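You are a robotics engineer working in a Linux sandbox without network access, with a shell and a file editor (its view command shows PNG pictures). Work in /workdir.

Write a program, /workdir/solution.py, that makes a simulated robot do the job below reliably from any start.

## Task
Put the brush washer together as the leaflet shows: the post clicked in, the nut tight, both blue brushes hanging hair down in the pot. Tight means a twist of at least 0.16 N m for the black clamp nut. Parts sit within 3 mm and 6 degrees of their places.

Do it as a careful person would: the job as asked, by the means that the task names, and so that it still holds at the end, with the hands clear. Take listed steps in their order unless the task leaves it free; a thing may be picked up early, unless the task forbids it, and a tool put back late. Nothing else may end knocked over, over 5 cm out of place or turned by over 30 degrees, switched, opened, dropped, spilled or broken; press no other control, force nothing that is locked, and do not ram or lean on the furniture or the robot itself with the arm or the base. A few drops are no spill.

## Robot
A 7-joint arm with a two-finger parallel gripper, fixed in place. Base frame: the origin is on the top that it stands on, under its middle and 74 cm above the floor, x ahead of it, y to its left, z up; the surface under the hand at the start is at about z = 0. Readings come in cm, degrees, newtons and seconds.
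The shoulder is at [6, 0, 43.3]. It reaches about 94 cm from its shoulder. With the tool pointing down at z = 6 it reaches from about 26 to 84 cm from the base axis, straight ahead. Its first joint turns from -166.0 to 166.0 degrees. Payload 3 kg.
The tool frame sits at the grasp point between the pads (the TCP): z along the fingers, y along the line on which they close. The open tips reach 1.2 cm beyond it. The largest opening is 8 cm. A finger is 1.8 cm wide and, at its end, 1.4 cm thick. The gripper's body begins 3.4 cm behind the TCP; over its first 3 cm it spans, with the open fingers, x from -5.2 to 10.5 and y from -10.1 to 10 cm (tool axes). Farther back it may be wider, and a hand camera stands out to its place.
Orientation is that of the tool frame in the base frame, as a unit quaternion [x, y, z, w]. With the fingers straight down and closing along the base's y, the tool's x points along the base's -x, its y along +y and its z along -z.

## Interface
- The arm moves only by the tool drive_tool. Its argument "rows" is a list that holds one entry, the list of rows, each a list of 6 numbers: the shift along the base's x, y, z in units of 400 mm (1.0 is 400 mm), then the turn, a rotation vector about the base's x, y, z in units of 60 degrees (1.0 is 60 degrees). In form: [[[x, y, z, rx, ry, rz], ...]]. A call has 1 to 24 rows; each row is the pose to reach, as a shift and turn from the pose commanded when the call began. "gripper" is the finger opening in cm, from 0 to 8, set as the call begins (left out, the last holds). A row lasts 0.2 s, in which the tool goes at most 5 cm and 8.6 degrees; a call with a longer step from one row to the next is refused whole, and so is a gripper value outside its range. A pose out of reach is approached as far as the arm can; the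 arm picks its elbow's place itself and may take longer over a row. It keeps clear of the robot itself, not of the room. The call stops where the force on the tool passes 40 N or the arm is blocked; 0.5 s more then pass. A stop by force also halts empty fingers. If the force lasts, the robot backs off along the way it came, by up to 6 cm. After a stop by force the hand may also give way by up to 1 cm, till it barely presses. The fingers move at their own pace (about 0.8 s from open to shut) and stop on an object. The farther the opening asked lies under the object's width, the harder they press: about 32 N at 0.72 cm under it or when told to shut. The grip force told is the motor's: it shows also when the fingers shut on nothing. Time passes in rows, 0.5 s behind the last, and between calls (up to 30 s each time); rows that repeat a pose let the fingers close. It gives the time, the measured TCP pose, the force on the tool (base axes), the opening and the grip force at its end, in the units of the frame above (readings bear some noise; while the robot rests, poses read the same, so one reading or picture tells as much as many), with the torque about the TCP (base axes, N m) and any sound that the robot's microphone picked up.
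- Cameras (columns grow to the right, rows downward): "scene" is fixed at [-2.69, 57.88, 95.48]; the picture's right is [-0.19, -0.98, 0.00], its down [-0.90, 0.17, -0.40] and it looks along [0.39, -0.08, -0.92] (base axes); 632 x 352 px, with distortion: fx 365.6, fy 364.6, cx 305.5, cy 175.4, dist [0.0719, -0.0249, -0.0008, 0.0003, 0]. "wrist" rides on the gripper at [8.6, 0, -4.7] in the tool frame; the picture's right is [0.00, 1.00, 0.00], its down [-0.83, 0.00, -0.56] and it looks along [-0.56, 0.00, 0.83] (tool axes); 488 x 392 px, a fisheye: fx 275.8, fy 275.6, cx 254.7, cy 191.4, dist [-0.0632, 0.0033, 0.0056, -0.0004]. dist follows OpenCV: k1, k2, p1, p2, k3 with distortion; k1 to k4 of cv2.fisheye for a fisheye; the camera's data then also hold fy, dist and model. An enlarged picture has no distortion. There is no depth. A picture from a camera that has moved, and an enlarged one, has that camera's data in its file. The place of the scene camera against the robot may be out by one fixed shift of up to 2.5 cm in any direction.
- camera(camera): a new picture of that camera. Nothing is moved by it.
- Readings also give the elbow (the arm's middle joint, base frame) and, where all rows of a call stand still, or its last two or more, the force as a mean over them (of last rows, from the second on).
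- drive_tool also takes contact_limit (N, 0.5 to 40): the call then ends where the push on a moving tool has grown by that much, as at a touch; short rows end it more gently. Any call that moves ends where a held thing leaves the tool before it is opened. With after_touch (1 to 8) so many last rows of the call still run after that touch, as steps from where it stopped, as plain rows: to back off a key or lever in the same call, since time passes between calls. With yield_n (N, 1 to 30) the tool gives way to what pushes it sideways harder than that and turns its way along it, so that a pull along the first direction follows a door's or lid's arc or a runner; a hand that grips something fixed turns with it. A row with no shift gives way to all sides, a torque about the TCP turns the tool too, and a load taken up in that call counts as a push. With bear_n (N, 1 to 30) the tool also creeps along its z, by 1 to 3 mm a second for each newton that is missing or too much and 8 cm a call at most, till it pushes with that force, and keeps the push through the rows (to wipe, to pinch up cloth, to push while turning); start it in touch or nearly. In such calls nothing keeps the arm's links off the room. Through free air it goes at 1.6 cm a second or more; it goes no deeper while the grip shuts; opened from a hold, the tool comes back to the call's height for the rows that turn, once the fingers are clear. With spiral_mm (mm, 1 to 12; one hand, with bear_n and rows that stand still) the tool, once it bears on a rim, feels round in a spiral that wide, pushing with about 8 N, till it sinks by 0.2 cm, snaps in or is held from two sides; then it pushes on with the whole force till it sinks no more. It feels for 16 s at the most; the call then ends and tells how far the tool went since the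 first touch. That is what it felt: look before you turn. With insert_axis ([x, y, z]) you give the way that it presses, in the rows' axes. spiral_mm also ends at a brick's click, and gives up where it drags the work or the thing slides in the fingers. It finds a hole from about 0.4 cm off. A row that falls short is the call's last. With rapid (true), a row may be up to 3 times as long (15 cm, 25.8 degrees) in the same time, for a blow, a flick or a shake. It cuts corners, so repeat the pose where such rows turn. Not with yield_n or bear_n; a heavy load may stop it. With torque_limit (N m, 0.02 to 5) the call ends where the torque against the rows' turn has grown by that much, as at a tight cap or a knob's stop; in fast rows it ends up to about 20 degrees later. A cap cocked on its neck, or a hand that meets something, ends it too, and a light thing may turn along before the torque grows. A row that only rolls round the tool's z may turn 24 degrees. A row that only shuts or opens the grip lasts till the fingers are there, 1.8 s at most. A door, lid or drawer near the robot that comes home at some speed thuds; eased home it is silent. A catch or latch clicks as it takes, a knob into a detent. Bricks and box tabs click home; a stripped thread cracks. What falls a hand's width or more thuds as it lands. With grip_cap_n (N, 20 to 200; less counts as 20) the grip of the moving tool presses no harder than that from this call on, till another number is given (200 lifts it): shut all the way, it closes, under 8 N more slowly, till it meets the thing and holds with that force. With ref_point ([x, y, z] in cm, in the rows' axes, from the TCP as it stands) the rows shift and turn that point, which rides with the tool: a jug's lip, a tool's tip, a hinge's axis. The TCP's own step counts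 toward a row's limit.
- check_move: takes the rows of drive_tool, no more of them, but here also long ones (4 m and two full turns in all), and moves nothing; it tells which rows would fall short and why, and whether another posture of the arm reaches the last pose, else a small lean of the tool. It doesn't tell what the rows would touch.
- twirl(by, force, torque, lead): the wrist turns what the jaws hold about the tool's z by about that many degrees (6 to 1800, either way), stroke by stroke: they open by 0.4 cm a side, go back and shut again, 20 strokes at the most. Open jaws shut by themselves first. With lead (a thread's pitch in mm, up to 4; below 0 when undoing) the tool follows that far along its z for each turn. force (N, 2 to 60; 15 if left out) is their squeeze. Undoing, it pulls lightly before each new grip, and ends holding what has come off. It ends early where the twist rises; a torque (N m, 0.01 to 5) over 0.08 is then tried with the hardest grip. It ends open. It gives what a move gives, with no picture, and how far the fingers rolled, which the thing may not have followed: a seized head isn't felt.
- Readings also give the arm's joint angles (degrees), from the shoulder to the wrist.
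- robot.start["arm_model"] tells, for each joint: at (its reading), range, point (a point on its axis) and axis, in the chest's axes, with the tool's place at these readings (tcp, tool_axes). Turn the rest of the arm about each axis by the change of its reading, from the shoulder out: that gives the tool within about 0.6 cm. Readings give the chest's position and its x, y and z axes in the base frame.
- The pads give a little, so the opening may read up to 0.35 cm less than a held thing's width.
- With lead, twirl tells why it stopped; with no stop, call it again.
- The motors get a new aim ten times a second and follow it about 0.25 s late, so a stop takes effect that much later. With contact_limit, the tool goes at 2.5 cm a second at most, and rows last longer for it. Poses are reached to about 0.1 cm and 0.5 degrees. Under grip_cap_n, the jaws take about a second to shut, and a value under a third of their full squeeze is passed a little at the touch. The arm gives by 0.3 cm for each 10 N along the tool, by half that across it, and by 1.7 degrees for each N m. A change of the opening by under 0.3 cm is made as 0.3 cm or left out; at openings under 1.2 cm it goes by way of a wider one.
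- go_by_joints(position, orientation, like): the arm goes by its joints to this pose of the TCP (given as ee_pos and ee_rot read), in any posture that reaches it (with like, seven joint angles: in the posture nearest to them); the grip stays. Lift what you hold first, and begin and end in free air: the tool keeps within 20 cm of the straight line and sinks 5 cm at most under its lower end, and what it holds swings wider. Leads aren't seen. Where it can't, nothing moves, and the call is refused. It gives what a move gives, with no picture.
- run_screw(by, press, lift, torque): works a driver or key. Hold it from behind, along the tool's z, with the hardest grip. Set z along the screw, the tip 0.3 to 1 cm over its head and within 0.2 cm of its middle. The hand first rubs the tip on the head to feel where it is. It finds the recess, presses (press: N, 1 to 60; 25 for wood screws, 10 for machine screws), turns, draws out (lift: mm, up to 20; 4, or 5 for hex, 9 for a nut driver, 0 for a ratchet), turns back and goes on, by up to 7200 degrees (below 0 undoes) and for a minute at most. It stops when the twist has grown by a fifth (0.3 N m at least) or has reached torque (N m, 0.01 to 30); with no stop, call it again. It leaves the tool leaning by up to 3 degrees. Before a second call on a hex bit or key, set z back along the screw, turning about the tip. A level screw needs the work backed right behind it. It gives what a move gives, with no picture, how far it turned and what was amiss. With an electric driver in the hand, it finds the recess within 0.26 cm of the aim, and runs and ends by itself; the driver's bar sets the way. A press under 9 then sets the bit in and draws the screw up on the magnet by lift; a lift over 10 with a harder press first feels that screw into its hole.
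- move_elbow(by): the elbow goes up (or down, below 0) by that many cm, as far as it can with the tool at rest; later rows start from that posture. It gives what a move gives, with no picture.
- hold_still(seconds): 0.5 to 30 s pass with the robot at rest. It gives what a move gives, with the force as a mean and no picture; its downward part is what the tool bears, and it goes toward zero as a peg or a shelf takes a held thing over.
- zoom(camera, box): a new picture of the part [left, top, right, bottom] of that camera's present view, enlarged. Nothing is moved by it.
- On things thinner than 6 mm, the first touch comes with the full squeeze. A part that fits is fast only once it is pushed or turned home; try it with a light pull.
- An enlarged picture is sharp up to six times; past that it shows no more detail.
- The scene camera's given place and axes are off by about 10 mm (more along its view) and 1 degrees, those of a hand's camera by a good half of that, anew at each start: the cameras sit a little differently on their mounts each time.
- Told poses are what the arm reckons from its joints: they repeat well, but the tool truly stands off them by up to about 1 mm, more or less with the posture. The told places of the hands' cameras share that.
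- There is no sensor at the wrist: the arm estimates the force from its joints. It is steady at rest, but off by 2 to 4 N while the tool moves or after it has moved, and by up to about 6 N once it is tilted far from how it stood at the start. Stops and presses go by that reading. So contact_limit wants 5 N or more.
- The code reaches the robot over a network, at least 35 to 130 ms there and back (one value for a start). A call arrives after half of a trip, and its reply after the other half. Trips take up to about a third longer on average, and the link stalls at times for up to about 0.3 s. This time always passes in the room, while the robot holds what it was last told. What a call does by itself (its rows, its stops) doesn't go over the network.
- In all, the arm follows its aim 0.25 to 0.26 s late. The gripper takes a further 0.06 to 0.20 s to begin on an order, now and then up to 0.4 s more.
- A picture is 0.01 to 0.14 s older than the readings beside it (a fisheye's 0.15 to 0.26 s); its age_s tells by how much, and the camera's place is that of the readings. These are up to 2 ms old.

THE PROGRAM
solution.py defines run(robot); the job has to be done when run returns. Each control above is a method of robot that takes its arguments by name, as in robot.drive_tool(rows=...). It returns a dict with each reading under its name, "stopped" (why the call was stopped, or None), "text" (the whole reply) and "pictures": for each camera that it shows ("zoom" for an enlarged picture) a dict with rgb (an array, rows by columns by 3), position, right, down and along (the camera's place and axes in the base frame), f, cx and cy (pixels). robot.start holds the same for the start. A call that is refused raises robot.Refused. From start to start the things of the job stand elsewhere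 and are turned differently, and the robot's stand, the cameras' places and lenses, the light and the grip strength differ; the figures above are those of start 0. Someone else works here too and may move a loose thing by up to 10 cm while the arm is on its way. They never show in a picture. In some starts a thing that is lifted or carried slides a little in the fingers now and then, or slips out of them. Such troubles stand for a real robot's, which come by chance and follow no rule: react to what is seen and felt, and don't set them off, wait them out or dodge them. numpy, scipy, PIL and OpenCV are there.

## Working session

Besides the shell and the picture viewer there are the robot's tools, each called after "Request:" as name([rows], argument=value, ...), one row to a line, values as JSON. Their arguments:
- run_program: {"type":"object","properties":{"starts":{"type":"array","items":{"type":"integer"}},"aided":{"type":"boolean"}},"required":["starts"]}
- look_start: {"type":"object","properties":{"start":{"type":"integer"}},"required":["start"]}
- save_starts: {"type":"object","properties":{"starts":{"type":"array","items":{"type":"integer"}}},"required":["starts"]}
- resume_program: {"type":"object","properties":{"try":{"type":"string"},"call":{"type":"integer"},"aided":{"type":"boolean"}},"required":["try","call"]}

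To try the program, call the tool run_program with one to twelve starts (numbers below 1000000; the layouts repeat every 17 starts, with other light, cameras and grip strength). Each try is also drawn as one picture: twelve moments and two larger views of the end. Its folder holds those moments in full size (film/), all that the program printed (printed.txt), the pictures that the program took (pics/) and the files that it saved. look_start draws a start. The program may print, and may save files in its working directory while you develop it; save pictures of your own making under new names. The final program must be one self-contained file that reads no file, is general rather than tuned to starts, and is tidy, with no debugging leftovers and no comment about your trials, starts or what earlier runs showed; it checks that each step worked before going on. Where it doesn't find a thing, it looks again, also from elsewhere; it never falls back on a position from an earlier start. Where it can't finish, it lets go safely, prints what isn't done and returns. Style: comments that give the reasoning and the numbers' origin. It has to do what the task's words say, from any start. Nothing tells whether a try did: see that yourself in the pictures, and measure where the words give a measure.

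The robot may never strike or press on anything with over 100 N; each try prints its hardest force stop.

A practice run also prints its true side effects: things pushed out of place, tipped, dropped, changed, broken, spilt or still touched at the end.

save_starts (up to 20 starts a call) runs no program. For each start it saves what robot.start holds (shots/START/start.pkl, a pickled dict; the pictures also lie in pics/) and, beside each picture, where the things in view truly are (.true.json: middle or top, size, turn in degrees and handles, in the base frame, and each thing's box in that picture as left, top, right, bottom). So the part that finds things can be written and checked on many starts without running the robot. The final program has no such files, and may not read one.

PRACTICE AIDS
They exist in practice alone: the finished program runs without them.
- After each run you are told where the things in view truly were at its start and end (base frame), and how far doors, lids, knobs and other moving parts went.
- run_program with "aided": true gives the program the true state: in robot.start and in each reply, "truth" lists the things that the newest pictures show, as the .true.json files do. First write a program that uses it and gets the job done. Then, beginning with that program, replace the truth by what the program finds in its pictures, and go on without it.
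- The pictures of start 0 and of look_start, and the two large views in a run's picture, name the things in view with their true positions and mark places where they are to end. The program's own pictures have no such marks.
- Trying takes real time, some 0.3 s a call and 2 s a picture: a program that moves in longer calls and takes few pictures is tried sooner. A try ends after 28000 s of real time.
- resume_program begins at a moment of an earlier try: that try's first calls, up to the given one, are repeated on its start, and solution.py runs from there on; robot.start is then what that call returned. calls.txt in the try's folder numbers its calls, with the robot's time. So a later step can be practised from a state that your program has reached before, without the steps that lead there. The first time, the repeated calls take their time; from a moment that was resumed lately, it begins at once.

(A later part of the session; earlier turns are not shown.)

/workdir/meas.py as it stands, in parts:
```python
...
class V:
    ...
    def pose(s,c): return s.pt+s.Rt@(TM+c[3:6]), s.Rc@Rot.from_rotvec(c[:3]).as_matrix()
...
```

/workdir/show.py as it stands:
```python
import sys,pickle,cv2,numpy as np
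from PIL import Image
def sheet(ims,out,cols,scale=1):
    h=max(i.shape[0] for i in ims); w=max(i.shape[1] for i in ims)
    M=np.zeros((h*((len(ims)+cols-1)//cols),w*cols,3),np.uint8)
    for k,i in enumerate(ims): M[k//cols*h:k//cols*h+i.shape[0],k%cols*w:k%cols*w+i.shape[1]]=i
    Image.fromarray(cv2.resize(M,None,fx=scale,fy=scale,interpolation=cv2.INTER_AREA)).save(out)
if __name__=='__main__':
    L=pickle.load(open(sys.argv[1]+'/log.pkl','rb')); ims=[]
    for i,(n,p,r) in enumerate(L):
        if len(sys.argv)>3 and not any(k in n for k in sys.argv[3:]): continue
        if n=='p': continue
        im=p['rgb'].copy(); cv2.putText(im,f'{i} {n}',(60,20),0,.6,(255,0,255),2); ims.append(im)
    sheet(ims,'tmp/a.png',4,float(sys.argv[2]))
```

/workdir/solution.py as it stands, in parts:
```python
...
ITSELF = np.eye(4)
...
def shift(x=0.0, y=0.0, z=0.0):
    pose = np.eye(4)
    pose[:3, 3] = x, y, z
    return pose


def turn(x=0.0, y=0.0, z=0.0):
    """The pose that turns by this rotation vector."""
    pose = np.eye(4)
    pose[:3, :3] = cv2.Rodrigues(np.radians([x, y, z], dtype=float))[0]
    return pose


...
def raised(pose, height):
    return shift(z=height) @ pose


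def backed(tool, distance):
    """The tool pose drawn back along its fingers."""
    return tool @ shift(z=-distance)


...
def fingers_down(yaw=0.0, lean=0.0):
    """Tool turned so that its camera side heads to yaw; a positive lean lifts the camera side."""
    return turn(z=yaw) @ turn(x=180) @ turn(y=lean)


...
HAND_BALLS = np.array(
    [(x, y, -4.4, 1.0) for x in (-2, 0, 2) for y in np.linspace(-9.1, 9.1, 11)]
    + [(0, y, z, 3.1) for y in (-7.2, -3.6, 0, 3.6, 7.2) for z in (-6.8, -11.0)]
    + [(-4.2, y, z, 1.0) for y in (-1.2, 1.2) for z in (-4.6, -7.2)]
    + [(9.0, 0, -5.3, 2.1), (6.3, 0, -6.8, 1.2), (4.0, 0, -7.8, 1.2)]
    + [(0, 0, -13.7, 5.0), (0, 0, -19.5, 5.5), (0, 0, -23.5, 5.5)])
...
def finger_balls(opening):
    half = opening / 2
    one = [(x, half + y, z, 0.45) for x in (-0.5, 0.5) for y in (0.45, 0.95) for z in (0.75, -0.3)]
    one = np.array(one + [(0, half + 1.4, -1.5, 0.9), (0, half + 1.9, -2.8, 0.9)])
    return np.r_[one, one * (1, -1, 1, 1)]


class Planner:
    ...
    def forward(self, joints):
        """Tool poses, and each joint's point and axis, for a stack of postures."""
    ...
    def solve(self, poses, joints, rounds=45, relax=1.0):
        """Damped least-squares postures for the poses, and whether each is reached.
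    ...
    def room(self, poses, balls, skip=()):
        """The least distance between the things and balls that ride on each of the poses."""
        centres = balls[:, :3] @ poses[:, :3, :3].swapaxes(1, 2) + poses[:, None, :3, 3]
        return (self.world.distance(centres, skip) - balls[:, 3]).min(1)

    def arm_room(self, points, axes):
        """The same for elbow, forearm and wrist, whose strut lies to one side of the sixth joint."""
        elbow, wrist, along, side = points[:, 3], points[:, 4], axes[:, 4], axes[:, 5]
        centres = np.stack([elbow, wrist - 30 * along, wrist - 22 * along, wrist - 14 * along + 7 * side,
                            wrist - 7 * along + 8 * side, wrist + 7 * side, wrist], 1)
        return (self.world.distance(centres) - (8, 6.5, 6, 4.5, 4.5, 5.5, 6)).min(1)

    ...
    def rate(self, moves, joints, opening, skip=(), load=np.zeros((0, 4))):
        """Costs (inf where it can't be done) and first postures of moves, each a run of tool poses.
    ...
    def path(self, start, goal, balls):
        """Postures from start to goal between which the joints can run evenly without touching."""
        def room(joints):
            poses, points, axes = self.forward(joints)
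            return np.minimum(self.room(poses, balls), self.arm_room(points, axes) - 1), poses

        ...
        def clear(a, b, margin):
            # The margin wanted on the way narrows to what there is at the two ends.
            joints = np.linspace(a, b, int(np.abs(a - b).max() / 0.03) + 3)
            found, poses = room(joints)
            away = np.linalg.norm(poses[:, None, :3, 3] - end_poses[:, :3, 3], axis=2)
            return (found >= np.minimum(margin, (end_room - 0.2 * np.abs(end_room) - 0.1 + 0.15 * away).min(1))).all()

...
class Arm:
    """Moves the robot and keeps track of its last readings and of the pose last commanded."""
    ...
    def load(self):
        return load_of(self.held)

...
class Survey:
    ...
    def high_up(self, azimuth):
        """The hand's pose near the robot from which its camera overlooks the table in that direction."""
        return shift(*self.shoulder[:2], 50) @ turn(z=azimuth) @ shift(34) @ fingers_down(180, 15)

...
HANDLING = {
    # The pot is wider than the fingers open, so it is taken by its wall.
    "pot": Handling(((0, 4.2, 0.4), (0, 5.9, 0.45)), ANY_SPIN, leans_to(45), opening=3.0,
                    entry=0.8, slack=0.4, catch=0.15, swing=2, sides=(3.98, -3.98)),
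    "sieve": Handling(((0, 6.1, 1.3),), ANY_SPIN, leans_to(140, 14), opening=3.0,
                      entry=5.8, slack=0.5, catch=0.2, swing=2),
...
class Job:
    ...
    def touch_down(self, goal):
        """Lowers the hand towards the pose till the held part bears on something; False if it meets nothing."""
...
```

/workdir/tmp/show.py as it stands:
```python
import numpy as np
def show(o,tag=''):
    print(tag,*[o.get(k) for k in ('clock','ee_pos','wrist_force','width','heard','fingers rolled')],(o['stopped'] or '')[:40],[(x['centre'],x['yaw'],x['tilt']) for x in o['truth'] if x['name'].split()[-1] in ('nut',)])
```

```bash
cd /workdir; python - <<'E'
import pickle,glob
for d in sorted(glob.glob('/workdir/runs/04[4-9]*')+glob.glob('/workdir/runs/032*')):
    try: P=pickle.load(open(d+'/log.pkl','rb'))
    except Exception: continue
    L=P['log']; T=dict(P['truth']); s=[]
    for e in L:
        if e[0]=='say': s.append(e[1][:40])
        if e[0]=='call' and 'pop' in str(e[4].get('heard')): print(d,e[1],e[2],e[3].keys(),s[-3:],[(x['centre'],x['tilt']) for n,t in P['truth'][-60:] for x in t if x['name'].endswith('post')][-1:])
E
cat tmp/solution_clean_v12.py tmp/show.py - > solution.py <<'E'
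def run(robot):
    job=Job.__new__(Job); arm=job.arm=Arm(robot,None); goal=raised(arm.pose,-1.3); real=arm.line; first=[True]
    def line(*a,**k):
        if first: first.clear(); return False
        r=real(*a,**k); show(arm.reply); return r
    arm.line=line
    print(job.touch_down(goal))
    show(robot.twirl(by=520, force=15, torque=.3, lead=1))
E
```

```text
/workdir/runs/045_start600 732 drive_tool dict_keys([]) ['try hanger 0.43 [0.08, -0.13, 0.69, 0.05', 'examine hanger 0.43 [0.08, -0.13, 0.69, ', 'askew 3.56 0.13'] [([51.7, 25.2, 7.3], 3)]
```

Request:
resume_program(try="runs/057_start706", call=279, aided=true)

```text
start 706: the program ran to its end; ended at 381 s after 4 calls; force stops 0; side effects: none; picture: runs/062_start706/film.png
truly, at the start (base frame, cm): brush washer foot middle [49.2, 23.9, 0.9], turned -7.0 degrees; steel rinsing pot middle [64.1, 4.7, 3.0], turned -165.0 degrees; rinsing sieve middle [81.9, 7.0, 3.5], turned -5.0 degrees; red brush hanger middle [18.8, 24.4, 0.5], turned -32.0 degrees; blue wash brush middle [66.5, 36.1, 1.6], turned 69.0 degrees; blue wash brush middle [68.2, 40.5, 1.6], turned 69.0 degrees; square washer post middle [32.9, 19.4, 7.3], turned -21.0 degrees; black clamp nut middle [34.5, 11.1, 0.7], turned -174.0 degrees; small peg block middle [32.9, 19.4, 1.0], turned -21.0 degrees; leaflet middle [22.4, 46.8, 13.3], turned -1.0 degrees; double brush rest middle [67.9, 38.1, 0.8], turned -21.0 degrees
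truly, at the end (base frame, cm): brush washer foot middle [49.2, 23.9, 0.9], turned -7.0 degrees; steel rinsing pot middle [51.8, 23.6, 4.0], turned -142.0 degrees; rinsing sieve middle [51.6, 23.7, 4.9], turned 19.0 degrees; red brush hanger middle [47.8, 24.1, 12.0], turned -7.0 degrees; blue wash brush middle [66.5, 36.1, 1.6], turned 69.0 degrees; blue wash brush middle [68.2, 40.5, 1.6], turned 69.0 degrees; square washer post middle [43.8, 24.6, 7.1], turned -7.0 degrees; black clamp nut middle [43.8, 24.6, 13.9], turned 75.0 degrees; small peg block middle [32.9, 19.4, 1.0], turned -21.0 degrees; leaflet middle [22.4, 46.8, 13.3], turned -1.0 degrees; double brush rest middle [67.9, 38.1, 0.8], turned -21.0 degrees
 347.9 [43.79, 24.64, 15.33] [-1.3, -0.4, -2.4] 2.64 None None  [([43.8, 24.6, 14.4], -123.0, 0)]
 349.5 [43.8, 24.64, 14.99] [-0.8, 0.0, 0.0] 2.64 None None stopped in row 6: the force on the tool  [([43.8, 24.6, 14.1], -124.0, 0)]
 350.4 [43.8, 24.64, 14.99] [-0.4, 0.3, -0.5] 2.64 None None  [([43.8, 24.6, 14.1], -124.0, 0)]
True
 380.8 [43.73, 24.61, 14.89] [-0.8, 0.1, 0.1] 4.16 None 520.0  [([43.8, 24.6, 13.9], 75.0, 0)]
```

```bash
cd /workdir; cp tmp/solution_clean_v12.py solution.py; md5sum solution.py
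```

```text
03ebeeb740fccfc7eaf8f93b3011ae65  solution.py
```

Request:
run_program(starts=[800,801,802,803,804,805,806,807,808,809,810,811], aided=false)

```text
start 800: the program ran to its end; ended at 909 s after 558 calls; force stops 0; side effects: none; picture: runs/063_start800/film.png
truly, at the start (base frame, cm): brush washer foot middle [19.8, 51.2, 0.9], turned -47.0 degrees; steel rinsing pot middle [21.5, 33.5, 3.0], turned -10.0 degrees; rinsing sieve middle [26.9, 22.1, 3.5], turned -123.0 degrees; red brush hanger middle [14.8, 79.9, 0.5], turned -98.0 degrees; blue wash brush middle [36.8, 27.8, 1.6], turned 0.0 degrees; blue wash brush middle [41.6, 27.9, 1.6], turned 0.0 degrees; square washer post middle [23.2, 68.0, 7.3], turned -117.0 degrees; black clamp nut middle [31.9, 69.7, 0.7], turned 61.0 degrees; double brush rest middle [39.2, 27.2, 0.8], turned -90.0 degrees; small peg block middle [23.2, 68.0, 1.0], turned -117.0 degrees
truly, at the end (base frame, cm): brush washer foot middle [19.8, 51.2, 0.9], turned -47.0 degrees; steel rinsing pot middle [21.5, 49.4, 4.0], turned -28.0 degrees; rinsing sieve middle [21.6, 49.5, 4.9], turned -110.0 degrees; red brush hanger middle [18.8, 52.2, 12.3], turned -48.0 degrees; blue wash brush middle [22.9, 50.7, 12.8], turned 146.0 degrees; blue wash brush middle [20.0, 48.1, 12.8], turned 143.0 degrees; square washer post middle [16.1, 55.2, 7.1], turned -137.0 degrees; black clamp nut middle [16.1, 55.2, 13.5], turned 57.0 degrees
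Setback: the pot has moved.
The brush washer is put together.

start 801: the program ran to its end; ended at 795 s after 515 calls; force stops 0; side effects: none; picture: runs/063_start801/film.png
truly, at the start (base frame, cm): brush washer foot middle [19.4, 47.7, 0.9], turned 38.0 degrees; steel rinsing pot middle [38.8, 45.3, 3.0], turned 27.0 degrees; rinsing sieve middle [44.6, 73.1, 3.5], turned 58.0 degrees; red brush hanger middle [-11.5, 36.5, 0.5], turned 20.0 degrees; blue wash brush middle [18.7, 65.6, 1.6], turned 115.0 degrees; blue wash brush middle [16.7, 70.0, 1.6], turned 115.0 degrees; square washer post middle [10.3, 36.0, 7.3], turned 16.0 degrees; black clamp nut middle [12.2, 54.1, 0.7], turned -77.0 degrees; small peg block middle [10.3, 36.0, 1.0], turned 16.0 degrees
truly, at the end (base frame, cm): brush washer foot middle [19.3, 47.7, 0.9], turned 38.0 degrees; steel rinsing pot middle [21.3, 49.2, 4.0], turned 34.0 degrees; rinsing sieve middle [21.4, 49.4, 4.9], turned -115.0 degrees; red brush hanger middle [18.2, 46.8, 12.3], turned 37.0 degrees; blue wash brush middle [20.1, 50.7, 12.8], turned -157.0 degrees; blue wash brush middle [22.5, 47.5, 12.8], turned 127.0 degrees; square washer post middle [15.0, 44.3, 7.1], turned 37.0 degrees; black clamp nut middle [15.0, 44.3, 13.5], turned -122.0 degrees
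The brush washer is put together.

start 802: the program ran to its end; ended at 711 s after 470 calls; force stops 0; side effects: none; picture: runs/063_start802/film.png
truly, at the start (base frame, cm): brush washer foot middle [49.6, 30.4, 0.9], turned -78.0 degrees; steel rinsing pot middle [37.9, 20.6, 3.0], turned -143.0 degrees; rinsing sieve middle [64.7, 9.4, 3.5], turned 25.0 degrees; red brush hanger middle [77.7, 44.1, 0.5], turned -125.0 degrees; blue wash brush middle [44.8, 7.5, 1.6], turned -78.0 degrees; blue wash brush middle [45.8, 2.8, 1.6], turned -78.0 degrees; square washer post middle [59.7, 40.6, 7.3], turned -147.0 degrees; black clamp nut middle [67.6, 20.5, 0.7], turned -107.0 degrees; double brush rest middle [44.7, 5.0, 0.8], turned -168.0 degrees
truly, at the end (base frame, cm): brush washer foot middle [49.6, 30.4, 0.9], turned -78.0 degrees; steel rinsing pot middle [50.2, 28.1, 4.0], turned -157.0 degrees; rinsing sieve middle [50.1, 28.0, 4.9], turned 38.0 degrees; red brush hanger middle [82.1, 50.4, 0.5], turned -125.0 degrees; blue wash brush middle [44.8, 7.5, 1.6], turned -78.0 degrees; blue wash brush middle [45.8, 2.8, 1.6], turned -78.0 degrees; square washer post middle [48.5, 35.8, 7.1], turned -168.0 degrees; black clamp nut middle [67.6, 20.5, 0.7], turned -107.0 degrees
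Setback: the post slipped out of the fingers.
Setback: the hanger is not between the fingers.
Setback: the hanger can't be gripped where it is.
Setback: the hanger can't be gripped where it is.
Setback: the hanger can't be gripped where it is.
Setback: the hanger can't be gripped where it is.
Setback: the hanger can't be gripped where it is.
Setback: the hanger can't be gripped where it is.
Setback: the hanger can't be gripped where it is.
Setback: the hanger can't be gripped where it is.
Setback: the hanger can't be gripped where it is.
Not done: the hanger is not mounted, the nut is not mounted, the brush 1 is not mounted, the brush 2 is not mounted.

start 803: the program ran to its end; ended at 13 s after 10 calls; force stops 0; side effects: none; picture: runs/063_start803/film.png
truly, at the start (base frame, cm): brush washer foot middle [9.0, 50.5, 0.9], turned 22.0 degrees; steel rinsing pot middle [18.3, 24.9, 3.0], turned 1.0 degrees; rinsing sieve middle [27.7, 44.2, 3.5], turned -176.0 degrees; red brush hanger middle [30.6, 77.5, 0.5], turned -88.0 degrees; blue wash brush middle [42.6, 43.2, 1.6], turned -31.0 degrees; blue wash brush middle [46.7, 40.7, 1.6], turned -31.0 degrees; square washer post middle [23.5, 56.7, 7.3], turned -92.0 degrees; black clamp nut middle [31.4, 66.2, 0.7], turned 164.0 degrees
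truly, at the end (base frame, cm): brush washer foot middle [9.0, 50.5, 0.9], turned 22.0 degrees; steel rinsing pot middle [18.3, 24.9, 3.0], turned 1.0 degrees; rinsing sieve middle [27.7, 44.2, 3.5], turned -176.0 degrees; red brush hanger middle [30.6, 77.5, 0.5], turned -88.0 degrees; blue wash brush middle [42.6, 43.2, 1.6], turned -31.0 degrees; blue wash brush middle [46.7, 40.7, 1.6], turned -31.0 degrees; square washer post middle [23.5, 56.7, 7.3], turned -92.0 degrees; black clamp nut middle [31.4, 66.2, 0.7], turned 164.0 degrees
Setback: the foot was not found.
Setback: the foot was not found.
Setback: the foot was not found.
Setback: the foot was not found.
Setback: the foot was not found.
Setback: the foot was not found.
Setback: the foot was not found.
Setback: the foot was not found.
Setback: the foot was not found.
Setback: the foot was not found.
Not done: the pot is not mounted, the sieve is not mounted, the post is not mounted, the hanger is not mounted, the nut is not mounted, the brush 1 is not mounted, the brush 2 is not mounted.

start 804: the program ran to its end; ended at 790 s after 495 calls; force stops 0; side effects: none; picture: runs/063_start804/film.png
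truly, at the start (base frame, cm): brush washer foot middle [48.1, 22.4, 0.9], turned -139.0 degrees; steel rinsing pot middle [30.7, 17.1, 3.0], turned 61.0 degrees; rinsing sieve middle [49.5, -10.6, 3.5], turned 56.0 degrees; red brush hanger middle [64.0, 35.6, 0.5], turned -145.0 degrees; blue wash brush middle [35.7, 3.2, 1.6], turned -27.0 degrees; blue wash brush middle [39.9, 1.0, 1.6], turned -27.0 degrees; square washer post middle [39.6, 35.2, 7.3], turned -142.0 degrees; black clamp nut middle [61.5, 15.9, 0.7], turned 106.0 degrees; double brush rest middle [37.5, 1.6, 0.8], turned -118.0 degrees
truly, at the end (base frame, cm): brush washer foot middle [48.1, 22.5, 0.9], turned -138.0 degrees; steel rinsing pot middle [46.2, 20.9, 4.0], turned 102.0 degrees; rinsing sieve middle [46.2, 20.8, 4.9], turned 97.0 degrees; red brush hanger middle [49.2, 23.5, 12.3], turned -139.0 degrees; blue wash brush middle [47.5, 19.5, 12.8], turned 130.0 degrees; blue wash brush middle [44.8, 22.5, 12.8], turned -52.0 degrees; square washer post middle [52.2, 26.1, 7.1], turned -138.0 degrees; black clamp nut middle [52.2, 26.1, 13.5], turned 112.0 degrees
The brush washer is put together.

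start 805: the program ran to its end; ended at 964 s after 596 calls; force stops 0; side effects: none; picture: runs/063_start805/film.png
truly, at the start (base frame, cm): brush washer foot middle [20.9, 46.1, 0.9], turned 45.0 degrees; steel rinsing pot middle [37.3, 42.1, 3.0], turned -48.0 degrees; rinsing sieve middle [44.9, 53.9, 3.5], turned 90.0 degrees; red brush hanger middle [2.1, 33.9, 0.5], turned 3.0 degrees; blue wash brush middle [35.3, 69.8, 1.6], turned 97.0 degrees; blue wash brush middle [34.7, 74.5, 1.6], turned 97.0 degrees; square washer post middle [28.8, 28.2, 7.3], turned 83.0 degrees; black clamp nut middle [8.2, 50.4, 0.7], turned 105.0 degrees; leaflet middle [-16.8, 51.4, 13.3], turned 34.0 degrees
truly, at the end (base frame, cm): brush washer foot middle [20.9, 46.1, 0.9], turned 45.0 degrees; steel rinsing pot middle [22.7, 47.9, 4.0], turned -34.0 degrees; rinsing sieve middle [22.6, 48.0, 4.9], turned 107.0 degrees; red brush hanger middle [19.9, 45.1, 12.3], turned 45.0 degrees; blue wash brush middle [21.3, 49.3, 12.8], turned -159.0 degrees; blue wash brush middle [24.1, 46.4, 12.8], turned 114.0 degrees; square washer post middle [17.0, 42.2, 7.1], turned 135.0 degrees; black clamp nut middle [17.0, 42.2, 13.5], turned 69.0 degrees
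Setback: the pot is not between the fingers.
The brush washer is put together.

start 806: the program ran to its end; ended at 897 s after 582 calls; force stops 0; side effects: none; picture: runs/063_start806/film.png
truly, at the start (base frame, cm): brush washer foot middle [71.3, 16.4, 0.9], turned -82.0 degrees; steel rinsing pot middle [55.6, 53.5, 3.0], turned 89.0 degrees; rinsing sieve middle [56.6, 18.7, 3.5], turned 159.0 degrees; red brush hanger middle [31.0, 20.4, 0.5], turned 13.0 degrees; blue wash brush middle [72.5, 35.4, 1.6], turned 97.0 degrees; blue wash brush middle [71.9, 40.1, 1.6], turned 97.0 degrees; square washer post middle [43.7, 27.2, 7.3], turned -14.0 degrees; black clamp nut middle [50.8, 35.2, 0.7], turned 153.0 degrees; small peg block middle [43.7, 27.2, 1.0], turned -14.0 degrees
truly, at the end (base frame, cm): brush washer foot middle [71.3, 16.4, 0.9], turned -82.0 degrees; steel rinsing pot middle [71.7, 13.9, 4.0], turned 64.0 degrees; rinsing sieve middle [71.6, 13.9, 4.9], turned 137.0 degrees; red brush hanger middle [71.1, 17.8, 12.3], turned -83.0 degrees; blue wash brush middle [69.5, 13.7, 12.8], turned 81.0 degrees; blue wash brush middle [73.5, 14.2, 12.8], turned 80.0 degrees; square washer post middle [70.6, 21.8, 7.1], turned 8.0 degrees; black clamp nut middle [70.6, 21.8, 13.5], turned 117.0 degrees
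Setback: the hanger is not between the fingers.
The brush washer is put together.

start 807: the program ran to its end; ended at 787 s after 500 calls; force stops 0; side effects: none; picture: runs/063_start807/film.png
truly, at the start (base frame, cm): brush washer foot middle [29.3, 51.1, 0.9], turned -166.0 degrees; steel rinsing pot middle [6.4, 46.6, 3.0], turned -93.0 degrees; rinsing sieve middle [55.6, 35.0, 3.5], turned 65.0 degrees; red brush hanger middle [35.4, 73.3, 0.5], turned -106.0 degrees; blue wash brush middle [29.4, 30.0, 1.6], turned 21.0 degrees; blue wash brush middle [33.9, 31.7, 1.6], turned 21.0 degrees; square washer post middle [17.6, 66.8, 7.3], turned -83.0 degrees; black clamp nut middle [13.8, 56.4, 0.7], turned -100.0 degrees; double brush rest middle [31.9, 30.3, 0.8], turned -69.0 degrees
truly, at the end (base frame, cm): brush washer foot middle [29.3, 51.1, 0.9], turned -166.0 degrees; steel rinsing pot middle [26.9, 50.5, 4.0], turned -109.0 degrees; rinsing sieve middle [26.9, 50.5, 4.9], turned 108.0 degrees; red brush hanger middle [30.7, 51.5, 12.3], turned -167.0 degrees; blue wash brush middle [27.4, 48.7, 12.8], turned 89.0 degrees; blue wash brush middle [26.5, 52.6, 12.8], turned 13.0 degrees; square washer post middle [34.7, 52.4, 7.1], turned -76.0 degrees; black clamp nut middle [34.7, 52.4, 13.5], turned -148.0 degrees
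The brush washer is put together.

start 808: the program ran to its end; ended at 798 s after 489 calls; force stops 0; side effects: none; picture: runs/063_start808/film.png
truly, at the start (base frame, cm): brush washer foot middle [49.2, 23.9, 0.9], turned -7.0 degrees; steel rinsing pot middle [64.1, 4.7, 3.0], turned -165.0 degrees; rinsing sieve middle [81.9, 7.0, 3.5], turned -5.0 degrees; red brush hanger middle [18.8, 24.4, 0.5], turned -32.0 degrees; blue wash brush middle [66.5, 36.1, 1.6], turned 69.0 degrees; blue wash brush middle [68.2, 40.5, 1.6], turned 69.0 degrees; square washer post middle [32.9, 19.4, 7.3], turned -21.0 degrees; black clamp nut middle [34.5, 11.1, 0.7], turned -174.0 degrees; leaflet middle [22.4, 46.8, 13.3], turned -1.0 degrees; small peg block middle [32.9, 19.4, 1.0], turned -21.0 degrees; double brush rest middle [67.9, 38.1, 0.8], turned -21.0 degrees
truly, at the end (base frame, cm): brush washer foot middle [49.2, 23.9, 0.9], turned -7.0 degrees; steel rinsing pot middle [51.7, 23.7, 4.0], turned -141.0 degrees; rinsing sieve middle [51.7, 23.6, 4.9], turned 19.0 degrees; red brush hanger middle [47.8, 24.1, 12.3], turned -7.0 degrees; blue wash brush middle [51.9, 25.5, 12.8], turned 139.0 degrees; blue wash brush middle [51.5, 21.7, 12.8], turned 83.0 degrees; square washer post middle [43.8, 24.6, 7.1], turned -7.0 degrees; black clamp nut middle [43.8, 24.6, 13.5], turned -126.0 degrees
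The brush washer is put together.

start 809: the program ran to its end; ended at 809 s after 498 calls; force stops 0; side effects: none; picture: runs/063_start809/film.png
truly, at the start (base frame, cm): brush washer foot middle [20.4, 47.3, 0.9], turned 162.0 degrees; steel rinsing pot middle [7.1, 31.8, 3.0], turned -73.0 degrees; rinsing sieve middle [41.7, 32.3, 3.5], turned -136.0 degrees; red brush hanger middle [5.2, 76.0, 0.5], turned -63.0 degrees; blue wash brush middle [24.4, 27.8, 1.6], turned -24.0 degrees; blue wash brush middle [28.8, 25.9, 1.6], turned -24.0 degrees; square washer post middle [3.0, 62.4, 7.3], turned -117.0 degrees; black clamp nut middle [16.2, 61.1, 0.7], turned -178.0 degrees; small peg block middle [3.0, 62.4, 1.0], turned -117.0 degrees; double brush rest middle [26.3, 26.3, 0.8], turned -114.0 degrees
truly, at the end (base frame, cm): brush washer foot middle [20.4, 47.3, 0.9], turned 162.0 degrees; steel rinsing pot middle [18.0, 48.1, 4.0], turned -89.0 degrees; rinsing sieve middle [18.0, 48.0, 4.9], turned -124.0 degrees; red brush hanger middle [21.8, 46.9, 12.3], turned 161.0 degrees; blue wash brush middle [18.7, 50.1, 12.8], turned -18.0 degrees; blue wash brush middle [17.4, 46.3, 12.8], turned -19.0 degrees; square washer post middle [25.6, 45.6, 7.1], turned -108.0 degrees; black clamp nut middle [25.6, 45.6, 13.5], turned 139.0 degrees
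The brush washer is put together.

start 810: the program ran to its end; ended at 910 s after 565 calls; force stops 0; side effects: none; picture: runs/063_start810/film.png
truly, at the start (base frame, cm): brush washer foot middle [52.1, 17.9, 0.9], turned 82.0 degrees; steel rinsing pot middle [29.7, 9.4, 3.0], turned 115.0 degrees; rinsing sieve middle [45.3, 2.1, 3.5], turned -107.0 degrees; red brush hanger middle [77.1, 28.0, 0.5], turned -151.0 degrees; blue wash brush middle [48.9, -9.2, 1.6], turned -21.0 degrees; blue wash brush middle [53.4, -10.9, 1.6], turned -21.0 degrees; square washer post middle [59.0, 34.1, 7.3], turned -162.0 degrees; black clamp nut middle [72.8, 39.0, 0.7], turned 46.0 degrees; double brush rest middle [50.9, -10.6, 0.8], turned -111.0 degrees
truly, at the end (base frame, cm): brush washer foot middle [52.1, 17.8, 0.9], turned 82.0 degrees; steel rinsing pot middle [52.5, 20.3, 4.0], turned -15.0 degrees; rinsing sieve middle [52.5, 20.3, 4.9], turned -55.0 degrees; red brush hanger middle [52.0, 16.4, 12.3], turned 80.0 degrees; blue wash brush middle [54.6, 20.0, 12.8], turned -98.0 degrees; blue wash brush middle [50.7, 20.7, 12.8], turned -100.0 degrees; square washer post middle [51.3, 12.4, 7.1], turned 171.0 degrees; black clamp nut middle [51.3, 12.4, 13.5], turned -99.0 degrees
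Setback: the pot has slid out of its grip.
The brush washer is put together.

start 811: the program ran to its end; ended at 789 s after 507 calls; force stops 0; side effects: none; picture: runs/063_start811/film.png
truly, at the start (base frame, cm): brush washer foot middle [52.6, 17.7, 0.9], turned -96.0 degrees; steel rinsing pot middle [54.5, 35.8, 3.0], turned -170.0 degrees; rinsing sieve middle [79.7, 0.4, 3.5], turned -68.0 degrees; red brush hanger middle [28.7, -0.5, 0.5], turned -8.0 degrees; blue wash brush middle [81.6, 15.8, 1.6], turned 74.0 degrees; blue wash brush middle [83.0, 20.5, 1.6], turned 74.0 degrees; square washer post middle [42.0, 1.1, 7.3], turned -13.0 degrees; black clamp nut middle [31.6, 11.5, 0.7], turned 126.0 degrees; small peg block middle [42.0, 1.1, 1.0], turned -13.0 degrees; leaflet middle [25.2, 41.0, 13.3], turned -11.0 degrees
truly, at the end (base frame, cm): brush washer foot middle [52.6, 17.7, 0.9], turned -96.0 degrees; steel rinsing pot middle [52.4, 15.2, 4.0], turned -177.0 degrees; rinsing sieve middle [52.3, 15.3, 4.9], turned -44.0 degrees; red brush hanger middle [52.7, 19.1, 12.3], turned -96.0 degrees; blue wash brush middle [54.4, 15.1, 12.8], turned 114.0 degrees; blue wash brush middle [50.3, 15.5, 12.8], turned 70.0 degrees; square washer post middle [53.2, 23.2, 7.1], turned -5.0 degrees; black clamp nut middle [53.2, 23.2, 13.5], turned 24.0 degrees
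The brush washer is put together.
```

```bash
cd /workdir; md5sum solution.py; cat endcheck.py; head -c 400 tmp/e050.txt
```

```text
03ebeeb740fccfc7eaf8f93b3011ae65  solution.py
# endcheck.py FILE: errors of the true end state, from lines "start foot(x y yaw) pot(x y z) sieve hanger(x y z yaw) b1 b2 post(x y z yaw) nut"
import sys, numpy as np
for line in open(sys.argv[1]):
    v=line.split()
    if not v: continue
    s=v[0]; v=np.array(v[1:],float)
    f,yaw=v[:2],np.radians(v[2]); R=np.array([[np.cos(yaw),np.sin(yaw)],[-np.sin(yaw),np.cos(yaw)]])
    loc=lambda p:np.r_[R@(p[:2]-f),p[2]]
    pot,sv,hg,hy,b1,b2,po,py,nut=v[3:6],v[6:9],v[9:12],v[12],v[13:16],v[16:19],v[19:22],v[22],v[23:26]
    e=lambda p,q:np.linalg.norm(loc(p)-q)
    dy=(hy-v[2]+180)%360-180
    H=np.radians(hy); RH=np.array([[np.cos(H),np.sin(H)],[-np.sin(H),np.cos(H)]])
    bf=[min(e(b,(2.51,y,12.8)) for y in(-2,2)) for b in(b1,b2)]
    bh=[min(np.linalg.norm(RH@(b[:2]-hg[:2])-(3.95,y)) for y in(-2,2)) for b in(b1,b2)]
    print(s,'pot %.2f sieve %.2f post %.2f/%d hanger %.2f/%d nut %.2f | brush vs foot %.2f %.2f  vs hanger %.2f %.2f'%(e(pot,(2.5,0,4)),e(sv,(2.5,0,4.9)),e(po,(-5.49,0,7.1)),(py-v[2]+45)%90-45,e(hg,(-1.44,0,12.3)),dy,e(nut,(-5.49,0,13.5)),*bf,*bh))
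700 49.6 30.4 -78  50.2 28.1 4.0  50.1 28.0 4.9  49.2 31.9 12.3 -79  52.1 28.5 12.8  48.1 27.6 12.8  48.4 35.8 7.1 -168  48.4 35.8 13.5
701 9.0 50.5 22  11.3 51.6 4.0  11.3 51.4 4.9  7.7 49.9 12.3 22  12.1 49.6 12.8  10.6 53.1 12.8  3.9 48.4 7.1 -68  3.9 48.4 13.5
702 48.1 22.4 -139  46.2 20.8 4.0  46.3 20.7 4.9  49.2 23.4 12.3 -139  44.9 22.4 12.8  47.5 19.3 12.8  52.2 26.1 7.1 -138  52.2 26.1 13
```

Request:
save_starts(starts=[803,802])

```text
shots/803: start.pkl, pics/000_scene.true.json, pics/000_wrist.true.json
shots/802: start.pkl, pics/000_scene.true.json, pics/000_wrist.true.json
```

```bash
cd /workdir; cat runs/063_start803/calls.txt | tr '\n' ';'; sed -n '1,/def find_leaflet/p' src/60_survey.py; cat src/20_plan.py
```

```text
1 1.8 s drive_tool;2 3.0 s drive_tool;3 4.2 s drive_tool;4 5.4 s drive_tool;5 6.6 s drive_tool;6 7.8 s drive_tool;7 9.0 s drive_tool;8 10.2 s drive_tool;9 11.4 s drive_tool;10 12.6 s drive_tool;# ---------------------------------------------------------------- the survey

# The least likeness at which a thing counts as found from high up; the plainest things come first.
LIKENESS = {"hanger": 0.35, "block": 0.33, "brush 1": 0.15, "brush 2": 0.15, "pot": 0.35, "nut": 0.3, "sieve": 0.2}
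# A thing shows about 0.7 of its edges where it is, 0.4 a few mm off, and 0.1 where it is absent.
SURE, LIKELY, DOUBTFUL = 0.7, 0.55, 0.33
# How far a pose is expected to be off: of a thing that rests on something level, and of any other.
LEVEL, ASKEW = (0.2, 0.2, 0.04, 0.1, 0.1, 2), (0.2, 0.2, 0.2, 3, 3, 3)
LEFTMOST = 100.0                         # further round, the camera's pole is in the hand's way
IN_SIGHT = 20.0                          # so many cm of the washer's edges tell its place to about 1 mm


class Survey:
    """Finds the things on the table, and keeps the world up to date."""

    def __init__(self, arm, eye, world):
        self.arm, self.eye, self.world = arm, eye, world
        self.shoulder = arm.planner.shoulder
        self.mounted = {"foot": ITSELF}  # the assembled parts' poses in the foot's frame
        self.ground = []                 # points that are known to lie on the table
        self.at_first = None             # the scene from high up, before anything was touched

    # ---- from high up

    def azimuth(self, pose):
        x, y, _ = pose[:3, 3] - self.shoulder
        return np.degrees(np.arctan2(y, x))

    def high_up(self, azimuth):
        """The hand's pose near the robot from which its camera overlooks the table in that direction."""
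        return shift(*self.shoulder[:2], 50) @ turn(z=azimuth) @ shift(34) @ fingers_down(180, 15)

    def overlook(self, azimuth, *offsets):
        """Views from high up, in those of the directions that the arm can turn to."""
        views = []
        for direction in dict.fromkeys(min(azimuth + offset, LEFTMOST) for offset in offsets):
            if self.arm.go([self.high_up(direction)]) is not None:
                if self.arm.opening < WIDE_OPEN:
                    self.arm.grip(WIDE_OPEN)         # so that what lies straight ahead shows between the fingers
                views.append(self.eye.look())
        return views

    def begin(self):
        """Finds the foot, the leaflet and the wall, calibrates the camera, and then finds the parts."""
        arm, world = self.arm, self.world
        world["unknown"] = ITSELF
        if not arm.line(raised(arm.aim, max(45 - arm.aim[2, 3], 0))):
            raise Setback("the hand was stopped on its way up")
        views, ahead = [], self.azimuth(arm.pose)
        for offset in (0, 45, -45, 90, -90, 135, -135):
            views += self.overlook(ahead, offset)
            foot = self.find_foot(views, (0, 0), 100)
            if foot is not None:
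                break
        else:
            raise Setback("the foot was not found")
        ahead = self.azimuth(foot)
        views += self.overlook(ahead, 30, -30, 0)
        foot = self.find_foot(views, (0, 0), 100)
        if foot is None:
            raise Setback("the foot was not found again")
        self.set_foot(foot)
        for offset in (60, -60, 90, -90):
            if self.find_leaflet(views):
                break
            views += self.overlook(ahead, offset)
        self.at_first = Scene(views, {})

        top = carry(foot, FOOT_TOP * UP)
        for yaw, lean, distance in ((180, 0, 23), (270, -15, 24), (90, 0, 27), (0, 15, 25), (180, -20, 26)):
            stations = [self.eye.facing(top, ahead + yaw + more, lean, distance + back, max(15, lean + 10))
                        for more in (0, -20, 20, -40) for back in (0, 5)]
            if arm.go(stations) is not None:
                views.append(self.eye.look())
        mount, foot, share = calibrate(views, foot, world)
        say("calibrate", round(share, 2))
        if share < SURE:
            raise Setback("the camera could not be calibrated on the foot")
        self.eye.mount[:], world.table = mount, foot[2, 3]
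        self.set_foot(foot)
        self.find_leaflet(views)
        self.find_parts(views)
        self.ground = [np.r_[pose[:2, 3], world.table] for pose in world.but("robot", "leaflet").values()]

    def find_foot(self, views, middle, reach):
        screens = {name: self.world[name] for name in ("robot", "leaflet") if name in self.world}
        scene = Scene(views, screens | self.arm.carried)
        foot, score = scene.search(self.mounted, ITSELF, self.world, middle, reach, 1.0)
        return foot if score > 0.3 else None

    def find_leaflet(self, views):
# ---------------------------------------------------------------- the arm's shape, postures and paths

FINGER_REACH, FINGER_HALF = 1.2, 0.9     # the tips beyond the TCP, and half a finger's width
WIDE_OPEN = 8.0

# The hand as balls in the tool frame: body, the block on its back, camera and stalk, flange, wrist.
HAND_BALLS = np.array(
    [(x, y, -4.4, 1.0) for x in (-2, 0, 2) for y in np.linspace(-9.1, 9.1, 11)]
    + [(0, y, z, 3.1) for y in (-7.2, -3.6, 0, 3.6, 7.2) for z in (-6.8, -11.0)]
    + [(-4.2, y, z, 1.0) for y in (-1.2, 1.2) for z in (-4.6, -7.2)]
    + [(9.0, 0, -5.3, 2.1), (6.3, 0, -6.8, 1.2), (4.0, 0, -7.8, 1.2)]
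    + [(0, 0, -13.7, 5.0), (0, 0, -19.5, 5.5), (0, 0, -23.5, 5.5)])
HAND_MARGIN, ARM_MARGIN = 0.5, 1.5       # least room; the elbow's place is less certain than the hand's
CEILING = 62.0                           # higher up, near the first joint's axis, the arm swings round as it likes


def finger_balls(opening):
    half = opening / 2
    one = [(x, half + y, z, 0.45) for x in (-0.5, 0.5) for y in (0.45, 0.95) for z in (0.75, -0.3)]
    one = np.array(one + [(0, half + 1.4, -1.5, 0.9), (0, half + 1.9, -2.8, 0.9)])
    return np.r_[one, one * (1, -1, 1, 1)]


class Planner:
    """Kinematics from the arm's model, and the choice of postures and paths that keep clear."""

    def __init__(self, start, world):
        model, axes = start["arm_model"], np.array(start["chest axes"])
        self.world = world
        self.zero = np.radians(model["at"])
        self.low, self.high = np.radians(model["range"]).T
        self.points = np.array(model["point"]) @ axes + start["chest position"]
        self.axes = unit(np.array(model["axis"]) @ axes)
        self.cross = np.cross(np.eye(3), self.axes[:, None])
        self.tool = shift(*(np.array(model["tcp"]) @ axes + start["chest position"]))
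        self.tool[:3, :3] = Rotation.from_matrix((np.array(model["tool_axes"]) @ axes).T).as_matrix()
        self.shoulder = self.points[1]
        self.random = np.random.default_rng(0)

    def forward(self, joints):
        """Tool poses, and each joint's point and axis, for a stack of postures."""
        count = len(joints)
        pose = np.tile(np.eye(4), (count, 1, 1))
        points, axes = np.zeros((2, count, 7, 3))
        for j, (point, axis, cross) in enumerate(zip(self.points, self.axes, self.cross)):
            points[:, j] = pose[:, :3, :3] @ point + pose[:, :3, 3]
            axes[:, j] = pose[:, :3, :3] @ axis
            angle = (joints[:, j] - self.zero[j])[:, None, None]
            pose[:, :3, :3] = pose[:, :3, :3] @ (np.eye(3) + np.sin(angle) * cross
                                                 + (1 - np.cos(angle)) * (cross @ cross))
            pose[:, :3, 3] = points[:, j] - pose[:, :3, :3] @ point
        return pose @ self.tool, points, axes

    def solve(self, poses, joints, rounds=45, relax=1.0):
        """Damped least-squares postures for the poses, and whether each is reached.

        With relax, the spare freedom draws the joints off their ends and the elbow upright."""
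        arm = 30.0                       # cm that count as much as one radian
        middle, half = (self.low + self.high) / 2, (self.high - self.low) / 2
        for count in range(rounds + 1):
            now, points, axes = self.forward(joints)
            error = np.c_[(poses[:, :3, 3] - now[:, :3, 3]) / arm,
                          rotation_vectors(poses[:, :3, :3] @ now[:, :3, :3].swapaxes(1, 2))]
            if count == rounds:
                return joints, np.linalg.norm(error, axis=1) * arm < 0.1
            columns = np.concatenate([np.cross(axes, now[:, None, :3, 3] - points) / arm, axes], 2)
            jacobian = columns.swapaxes(1, 2)
            drift = -0.3 * ((joints - middle) / half) ** 9
            drift[:, 2] -= 0.05 * joints[:, 2]
            drift *= relax * (count < rounds - 8)
            wanted = error[..., None] - jacobian @ drift[..., None]
            step = drift + (columns @ np.linalg.solve(jacobian @ columns + 1e-3 * np.eye(6), wanted))[..., 0]
            step /= np.maximum(np.abs(step).max(1, keepdims=True) / 0.4, 1)
            joints = np.clip(joints + step, self.low + 0.04, self.high - 0.04)

    def room(self, poses, balls, skip=()):
        """The least distance between the things and balls that ride on each of the poses."""
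        centres = balls[:, :3] @ poses[:, :3, :3].swapaxes(1, 2) + poses[:, None, :3, 3]
        return (self.world.distance(centres, skip) - balls[:, 3]).min(1)

    def arm_room(self, points, axes):
        """The same for elbow, forearm and wrist, whose strut lies to one side of the sixth joint."""
        elbow, wrist, along, side = points[:, 3], points[:, 4], axes[:, 4], axes[:, 5]
        centres = np.stack([elbow, wrist - 30 * along, wrist - 22 * along, wrist - 14 * along + 7 * side,
                            wrist - 7 * along + 8 * side, wrist + 7 * side, wrist], 1)
        return (self.world.distance(centres) - (8, 6.5, 6, 4.5, 4.5, 5.5, 6)).min(1)

    def strain(self, joints):
        """A cost for postures near a joint's end, near the stretched arm or with the elbow swung out."""
        spare = np.degrees(np.minimum(joints - self.low, self.high - joints))
        stretch = np.maximum(60 - np.degrees(joints[:, 3]), 0)       # the arm is straight at 27
        return ((np.maximum(15 - spare, 0) / 7) ** 2).sum(1) + (stretch / 11) ** 2 \
            + 0.4 * np.abs(joints[:, 2]) + 0.2 * np.abs(joints[:, 4])

    def rate(self, moves, joints, opening, skip=(), load=np.zeros((0, 4))):
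        """Costs (inf where it can't be done) and first postures of moves, each a run of tool poses.

        The fingers, and a load, may touch the things named in skip."""
        moves = np.array(moves)
        count, steps = moves.shape[:2]
        flat = moves.reshape(-1, 4, 4)
        room = self.room(flat, HAND_BALLS) - HAND_MARGIN
        fingers = self.room(flat, np.r_[finger_balls(opening), load], skip)
        room = np.minimum(room, np.where(fingers > 0, 1.5 + fingers, -1)).reshape(count, steps).min(1)
        costs, postures = np.full(count, np.inf), np.zeros((count, 7))
        free = np.flatnonzero(room > 0)
        if not len(free):
            return costs, postures

        # Seeds: the wrist straight or rolled to either side, the last joint at either side of its middle.
        seeds = np.array([(0, 0.3, 0, 2.1, roll, 0.6 + 0.3 * abs(roll), last)
                          for roll in (0, 1.3, -1.3) for last in (-2.4, -0.8, 0.8)])
        index = np.repeat(free, len(seeds))
        trial = np.tile(seeds, (len(free), 1))
        wrist = moves[index, -1, :3, 3] - 20 * moves[index, -1, :3, 2] - self.shoulder
        trial[:, 0] = np.arctan2(wrist[:, 1], wrist[:, 0])
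        trial, reached = self.solve(moves[index, steps // 2], trial)
        index, trial = index[reached], trial[reached]
        if not len(index):
            return costs, postures
        first, reached = self.solve(moves[index, 0], trial, 15, 0)
        trial, strain, least = first, 0, room[index]
        for step in range(steps):
            trial, there = self.solve(moves[index, step], trial, 10, 0)
            reached &= there
            strain = np.maximum(strain, self.strain(trial))
            least = np.minimum(least, self.arm_room(*self.forward(trial)[1:]) - ARM_MARGIN)
        cost = strain + 0.5 * np.maximum(3 - least, 0) ** 2 + 0.15 * np.abs(first - joints).sum(1)
        for i in np.flatnonzero(reached & (least > 0)):
            if cost[i] < costs[index[i]]:
                costs[index[i]], postures[index[i]] = cost[i], first[i]
        return costs, postures

    def path(self, start, goal, balls):
        """Postures from start to goal between which the joints can run evenly without touching."""
        def room(joints):
            poses, points, axes = self.forward(joints)
            return np.minimum(self.room(poses, balls), self.arm_room(points, axes) - 1), poses

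        ends = np.array([start, goal])
        end_room, end_poses = room(ends)

        def clear(a, b, margin):
            # The margin wanted on the way narrows to what there is at the two ends.
            joints = np.linspace(a, b, int(np.abs(a - b).max() / 0.03) + 3)
            found, poses = room(joints)
            away = np.linalg.norm(poses[:, None, :3, 3] - end_poses[:, :3, 3], axis=2)
            return (found >= np.minimum(margin, (end_room - 0.2 * np.abs(end_room) - 0.1 + 0.15 * away).min(1))).all()

        # Stations on the way: at several heights over the straight line, and with the hand high and drawn in.
        even, heights = np.linspace(start, goal, 5), (0, 3, 7, 13, 22)
        direct = self.forward(even)[0]
        direct[:, :3, 3] = np.linspace(*end_poses[:, :3, 3], len(even))
        lifts = np.array([raised(pose, height) for pose in direct for height in heights])
        lifted, reached = self.solve(lifts, np.repeat(even, len(heights), 0), 20, 0)
        mix = self.random.random((45, 1))
        loose = start * mix + goal * (1 - mix) + self.random.normal(0, 0.25, (45, 7))
        loose[:, 1] -= self.random.uniform(0.1, 0.8, 45)
        own = np.repeat(ends, 4, 0)
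        own[:, 1] -= np.tile((0.1, 0.2, 0.35, 0.55), 2)
        stations = np.clip(np.r_[lifted[reached], own, loose], self.low + 0.1, self.high - 0.1)
        spare, poses = room(stations)
        nodes = np.r_[ends, stations[(spare > 3) & (poses[:, 2, 3] < CEILING)]]
        lengths = np.linalg.norm((nodes[:, None] - nodes) * (1.5, 1.5, 1, 1, 0.6, 0.6, 0.3), axis=2)
        # A short way for the hand is also a low one, from which a part that slips doesn't fall or roll far.
        halfway = self.forward((nodes[:, None] + nodes).reshape(-1, 7) / 2)[0][:, :3, 3].reshape(*lengths.shape, 3)
        halves = np.linalg.norm(halfway - halfway.diagonal().T, axis=2)
        lengths += 0.1 * (halves + halves.T)
        for margin in (4.0, 2.0):
            queue, done = [(0.0, 0.0, [0])], set()
            while queue:
                _, length, route = heapq.heappop(queue)
                here = route[-1]
                if here in done or (len(route) > 1 and not clear(nodes[route[-2]], nodes[here], margin)):
                    continue
                if here == 1:
                    return nodes[route]
                done.add(here)
                for other in set(range(len(nodes))) - done:
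                    further = length + lengths[here, other] + 0.1
                    heapq.heappush(queue, (further + lengths[other, 1], further, route + [other]))
        raise NoWay("there is no clear way for the arm")
```

View /workdir/runs/063_start803/film/00_0s.png

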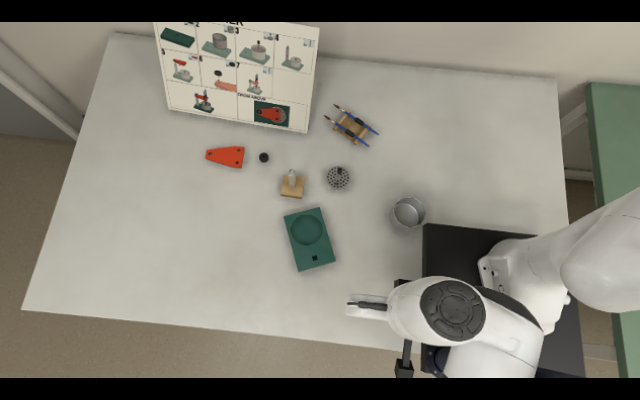

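```bash
cd /workdir; sed -n '/The plate that the robot/,/^}/p;/^class World/,$p' src/10_parts.py; cat > tmp/d803.py <<'E'
import pickle,glob,numpy as np,time
exec(open('/workdir/solution.py').read())
class R: pass
for f in sorted(glob.glob('/workdir/shots/*/start.pkl')):
    s=pickle.load(open(f,'rb')); p=s['ee_pos']; az=np.degrees(np.arctan2(p[1],p[0]-6))
    if az>95: print(f[15:19],p,round(az),s['joint angles'],end=' | ')
r=R(); r.start=pickle.load(open('/workdir/shots/803/start.pkl','rb')); j=Job(r); arm=j.arm; P=j.planner; j.world['unknown']=ITSELF
print(); print(arm.pose.round(2), r.start['pictures']['scene']['position'])
q,ok=P.solve(raised(arm.pose,max(45-arm.pose[2,3],0))[None],arm.joints[None],20,0); print(np.degrees(q).round(),ok)
balls=np.r_[HAND_BALLS,finger_balls(8)]
for jj in (arm.joints[None],q):
    poses,pts,ax=P.forward(jj); print('room',P.room(poses,balls),P.arm_room(pts,ax),'w/o robot',P.room(poses,balls,('robot',)))
for az in (100,70,40,10):
    c,po=P.rate([[j.survey.high_up(az)]],q[0],8); 
    try: rt=len(P.path(q[0],po[0],balls))
    except NoWay: rt=None
    print(az,c,np.degrees(po).round(),rt)
r.start=pickle.load(open('/workdir/shots/802/start.pkl','rb')); j=Job(r); P=j.planner
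j.world['hanger']=pose=shift(82.1,50.4)@turn(z=-125)@shift(-4.05)
for spot in HANDLING['hanger'].spots:
  for lean in (-60,-50,-40,-30,-20,20,30,40,50,60):
    for spin in (0,180):
        t=pose@shift(spot[0],0,spot[1])@turn(z=spin)@fingers_down(0,lean)
        for up in (0,.3):
          tt=raised(t,up); c=P.rate([[backed(tt,9),tt,raised(tt,5)]],j.arm.joints,8,('hanger','table'))[0][0]
          if np.isfinite(c): print('802',spot[0],lean,spin,up,round(c,1),end=' | ')
E
python tmp/d803.py
```

```text
    # The plate that the robot is bolted to, above the table; the arm's base and trunk; the camera's pole.
    "robot": [box(18, 17.6, 6.5, 10.2, x=-3, y=4.3), box(11.5, 9.5, 0, 24, x=1.5), Rod(7.5, 24, 45, x=6),
              Rod(3.2, 10, 120, x=-16.1, y=17.2)],
    "wall": [box(300, 10, 0, 200, y=10)],
    "skirting": [box(70, 0.1, 0, 0)],
    # Until the parts are found, anything as tall as the post in its block may stand anywhere.
    "unknown": [box(200, 200, 0, BLOCK_TOP + POST_TOP)],
    # The leaflet's page with its largest drawings, and the folded card that bears it.
    "page": [Prism([(6.6, 3.2), (12.2, 2.2), (12.2, 6.4), (6.6, 5.4)], 0, 0, "red"),
             box(5.1, 3.4, 0, 0, x=10.1, y=4.3), box(21, 14.85, 0, 0, y=14.85), box(20.3, 4.4, 0, 0, y=13.7),
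             Prism([(-18.9, 21.4), (-12.2, 19.9), (-10.3, 22.3), (-16.8, 24.0)], 0, 0, "green"),
             box(1.2, 0.4, 0, 0, "red", -15.0, 15.6), box(1.3, 0.4, 0, 0, "red", -10.8, 6.0),
             box(0.8, 0.5, 0, 0, "green", 5.9, 1.6), box(0.8, 0.5, 0, 0, "green", 5.9, 7.0)],
    "leaflet": [Prism([(0, 0), (19.3, 0), (13.4, 26.5)], -21, 21)],
}
class World(dict):
    """The last seen pose of each thing, by name."""

    def __init__(self):
        super().__init__(robot=ITSELF)
        self.table = 0.0

    def but(self, *names):
        """The things that may hide the named ones."""
        return {name: pose for name, pose in self.items() if name not in (*names, "unknown", "wall", "rest")}

    def distance(self, points, skip=()):
        """How far each point is from the nearest thing; negative inside one."""
        nearest = np.full(points.shape[:-1], 99.0) if "table" in skip else points[..., 2] - self.table
        for name, pose in self.items():
            if name not in skip:
                local = carry(inverse(pose), points)
                for solid in bodies(name):
                    nearest = np.minimum(nearest, solid.distance(local))
        return nearest


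13/s [-3.47, 40.95, 31.45] 103 [51.8, -17.9, 52.8, 149.9, 21.0, 43.0, 87.7] | 18/s [-9.09, 44.31, 32.91] 109 [59.1, -7.9, 49.8, 141.1, 8.6, 44.3, 102.5] | 25/s [-2.21, 53.3, 32.9] 99 [116.2, 6.2, -17.7, 127.2, 2.6, 46.8, 96.8] | 803/ [-8.26, 32.6, 27.88] 114 [46.4, -49.9, 75.1, 158.3, 60.4, 58.2, 71.3] | 
[[-1.    0.   -0.   -8.26]
 [ 0.    1.    0.   32.6 ]
 [ 0.    0.   -1.   27.88]
 [ 0.    0.    0.    1.  ]] [-11.33  50.82  99.78]
[[ 53. -57.  49. 147.  40.  82.  78.]] [ True]
room [4.36304751] [-1.88650456] w/o robot [12.68487662]
room [4.38053119] [-4.00223242] w/o robot [29.78911193]
100 [1.19249006] [[ 99. -29.   1. 135.   0.  89.  -0.]] None
70 [0.60305042] [[ 70. -29.   0. 135.   0.  89.  -0.]] None
40 [0.59332943] [[ 40. -29.  -0. 135.  -0.  89.   0.]] None
10 [0.67187405] [[ 10. -29.  -0. 135.  -0.  89.   0.]] None
```

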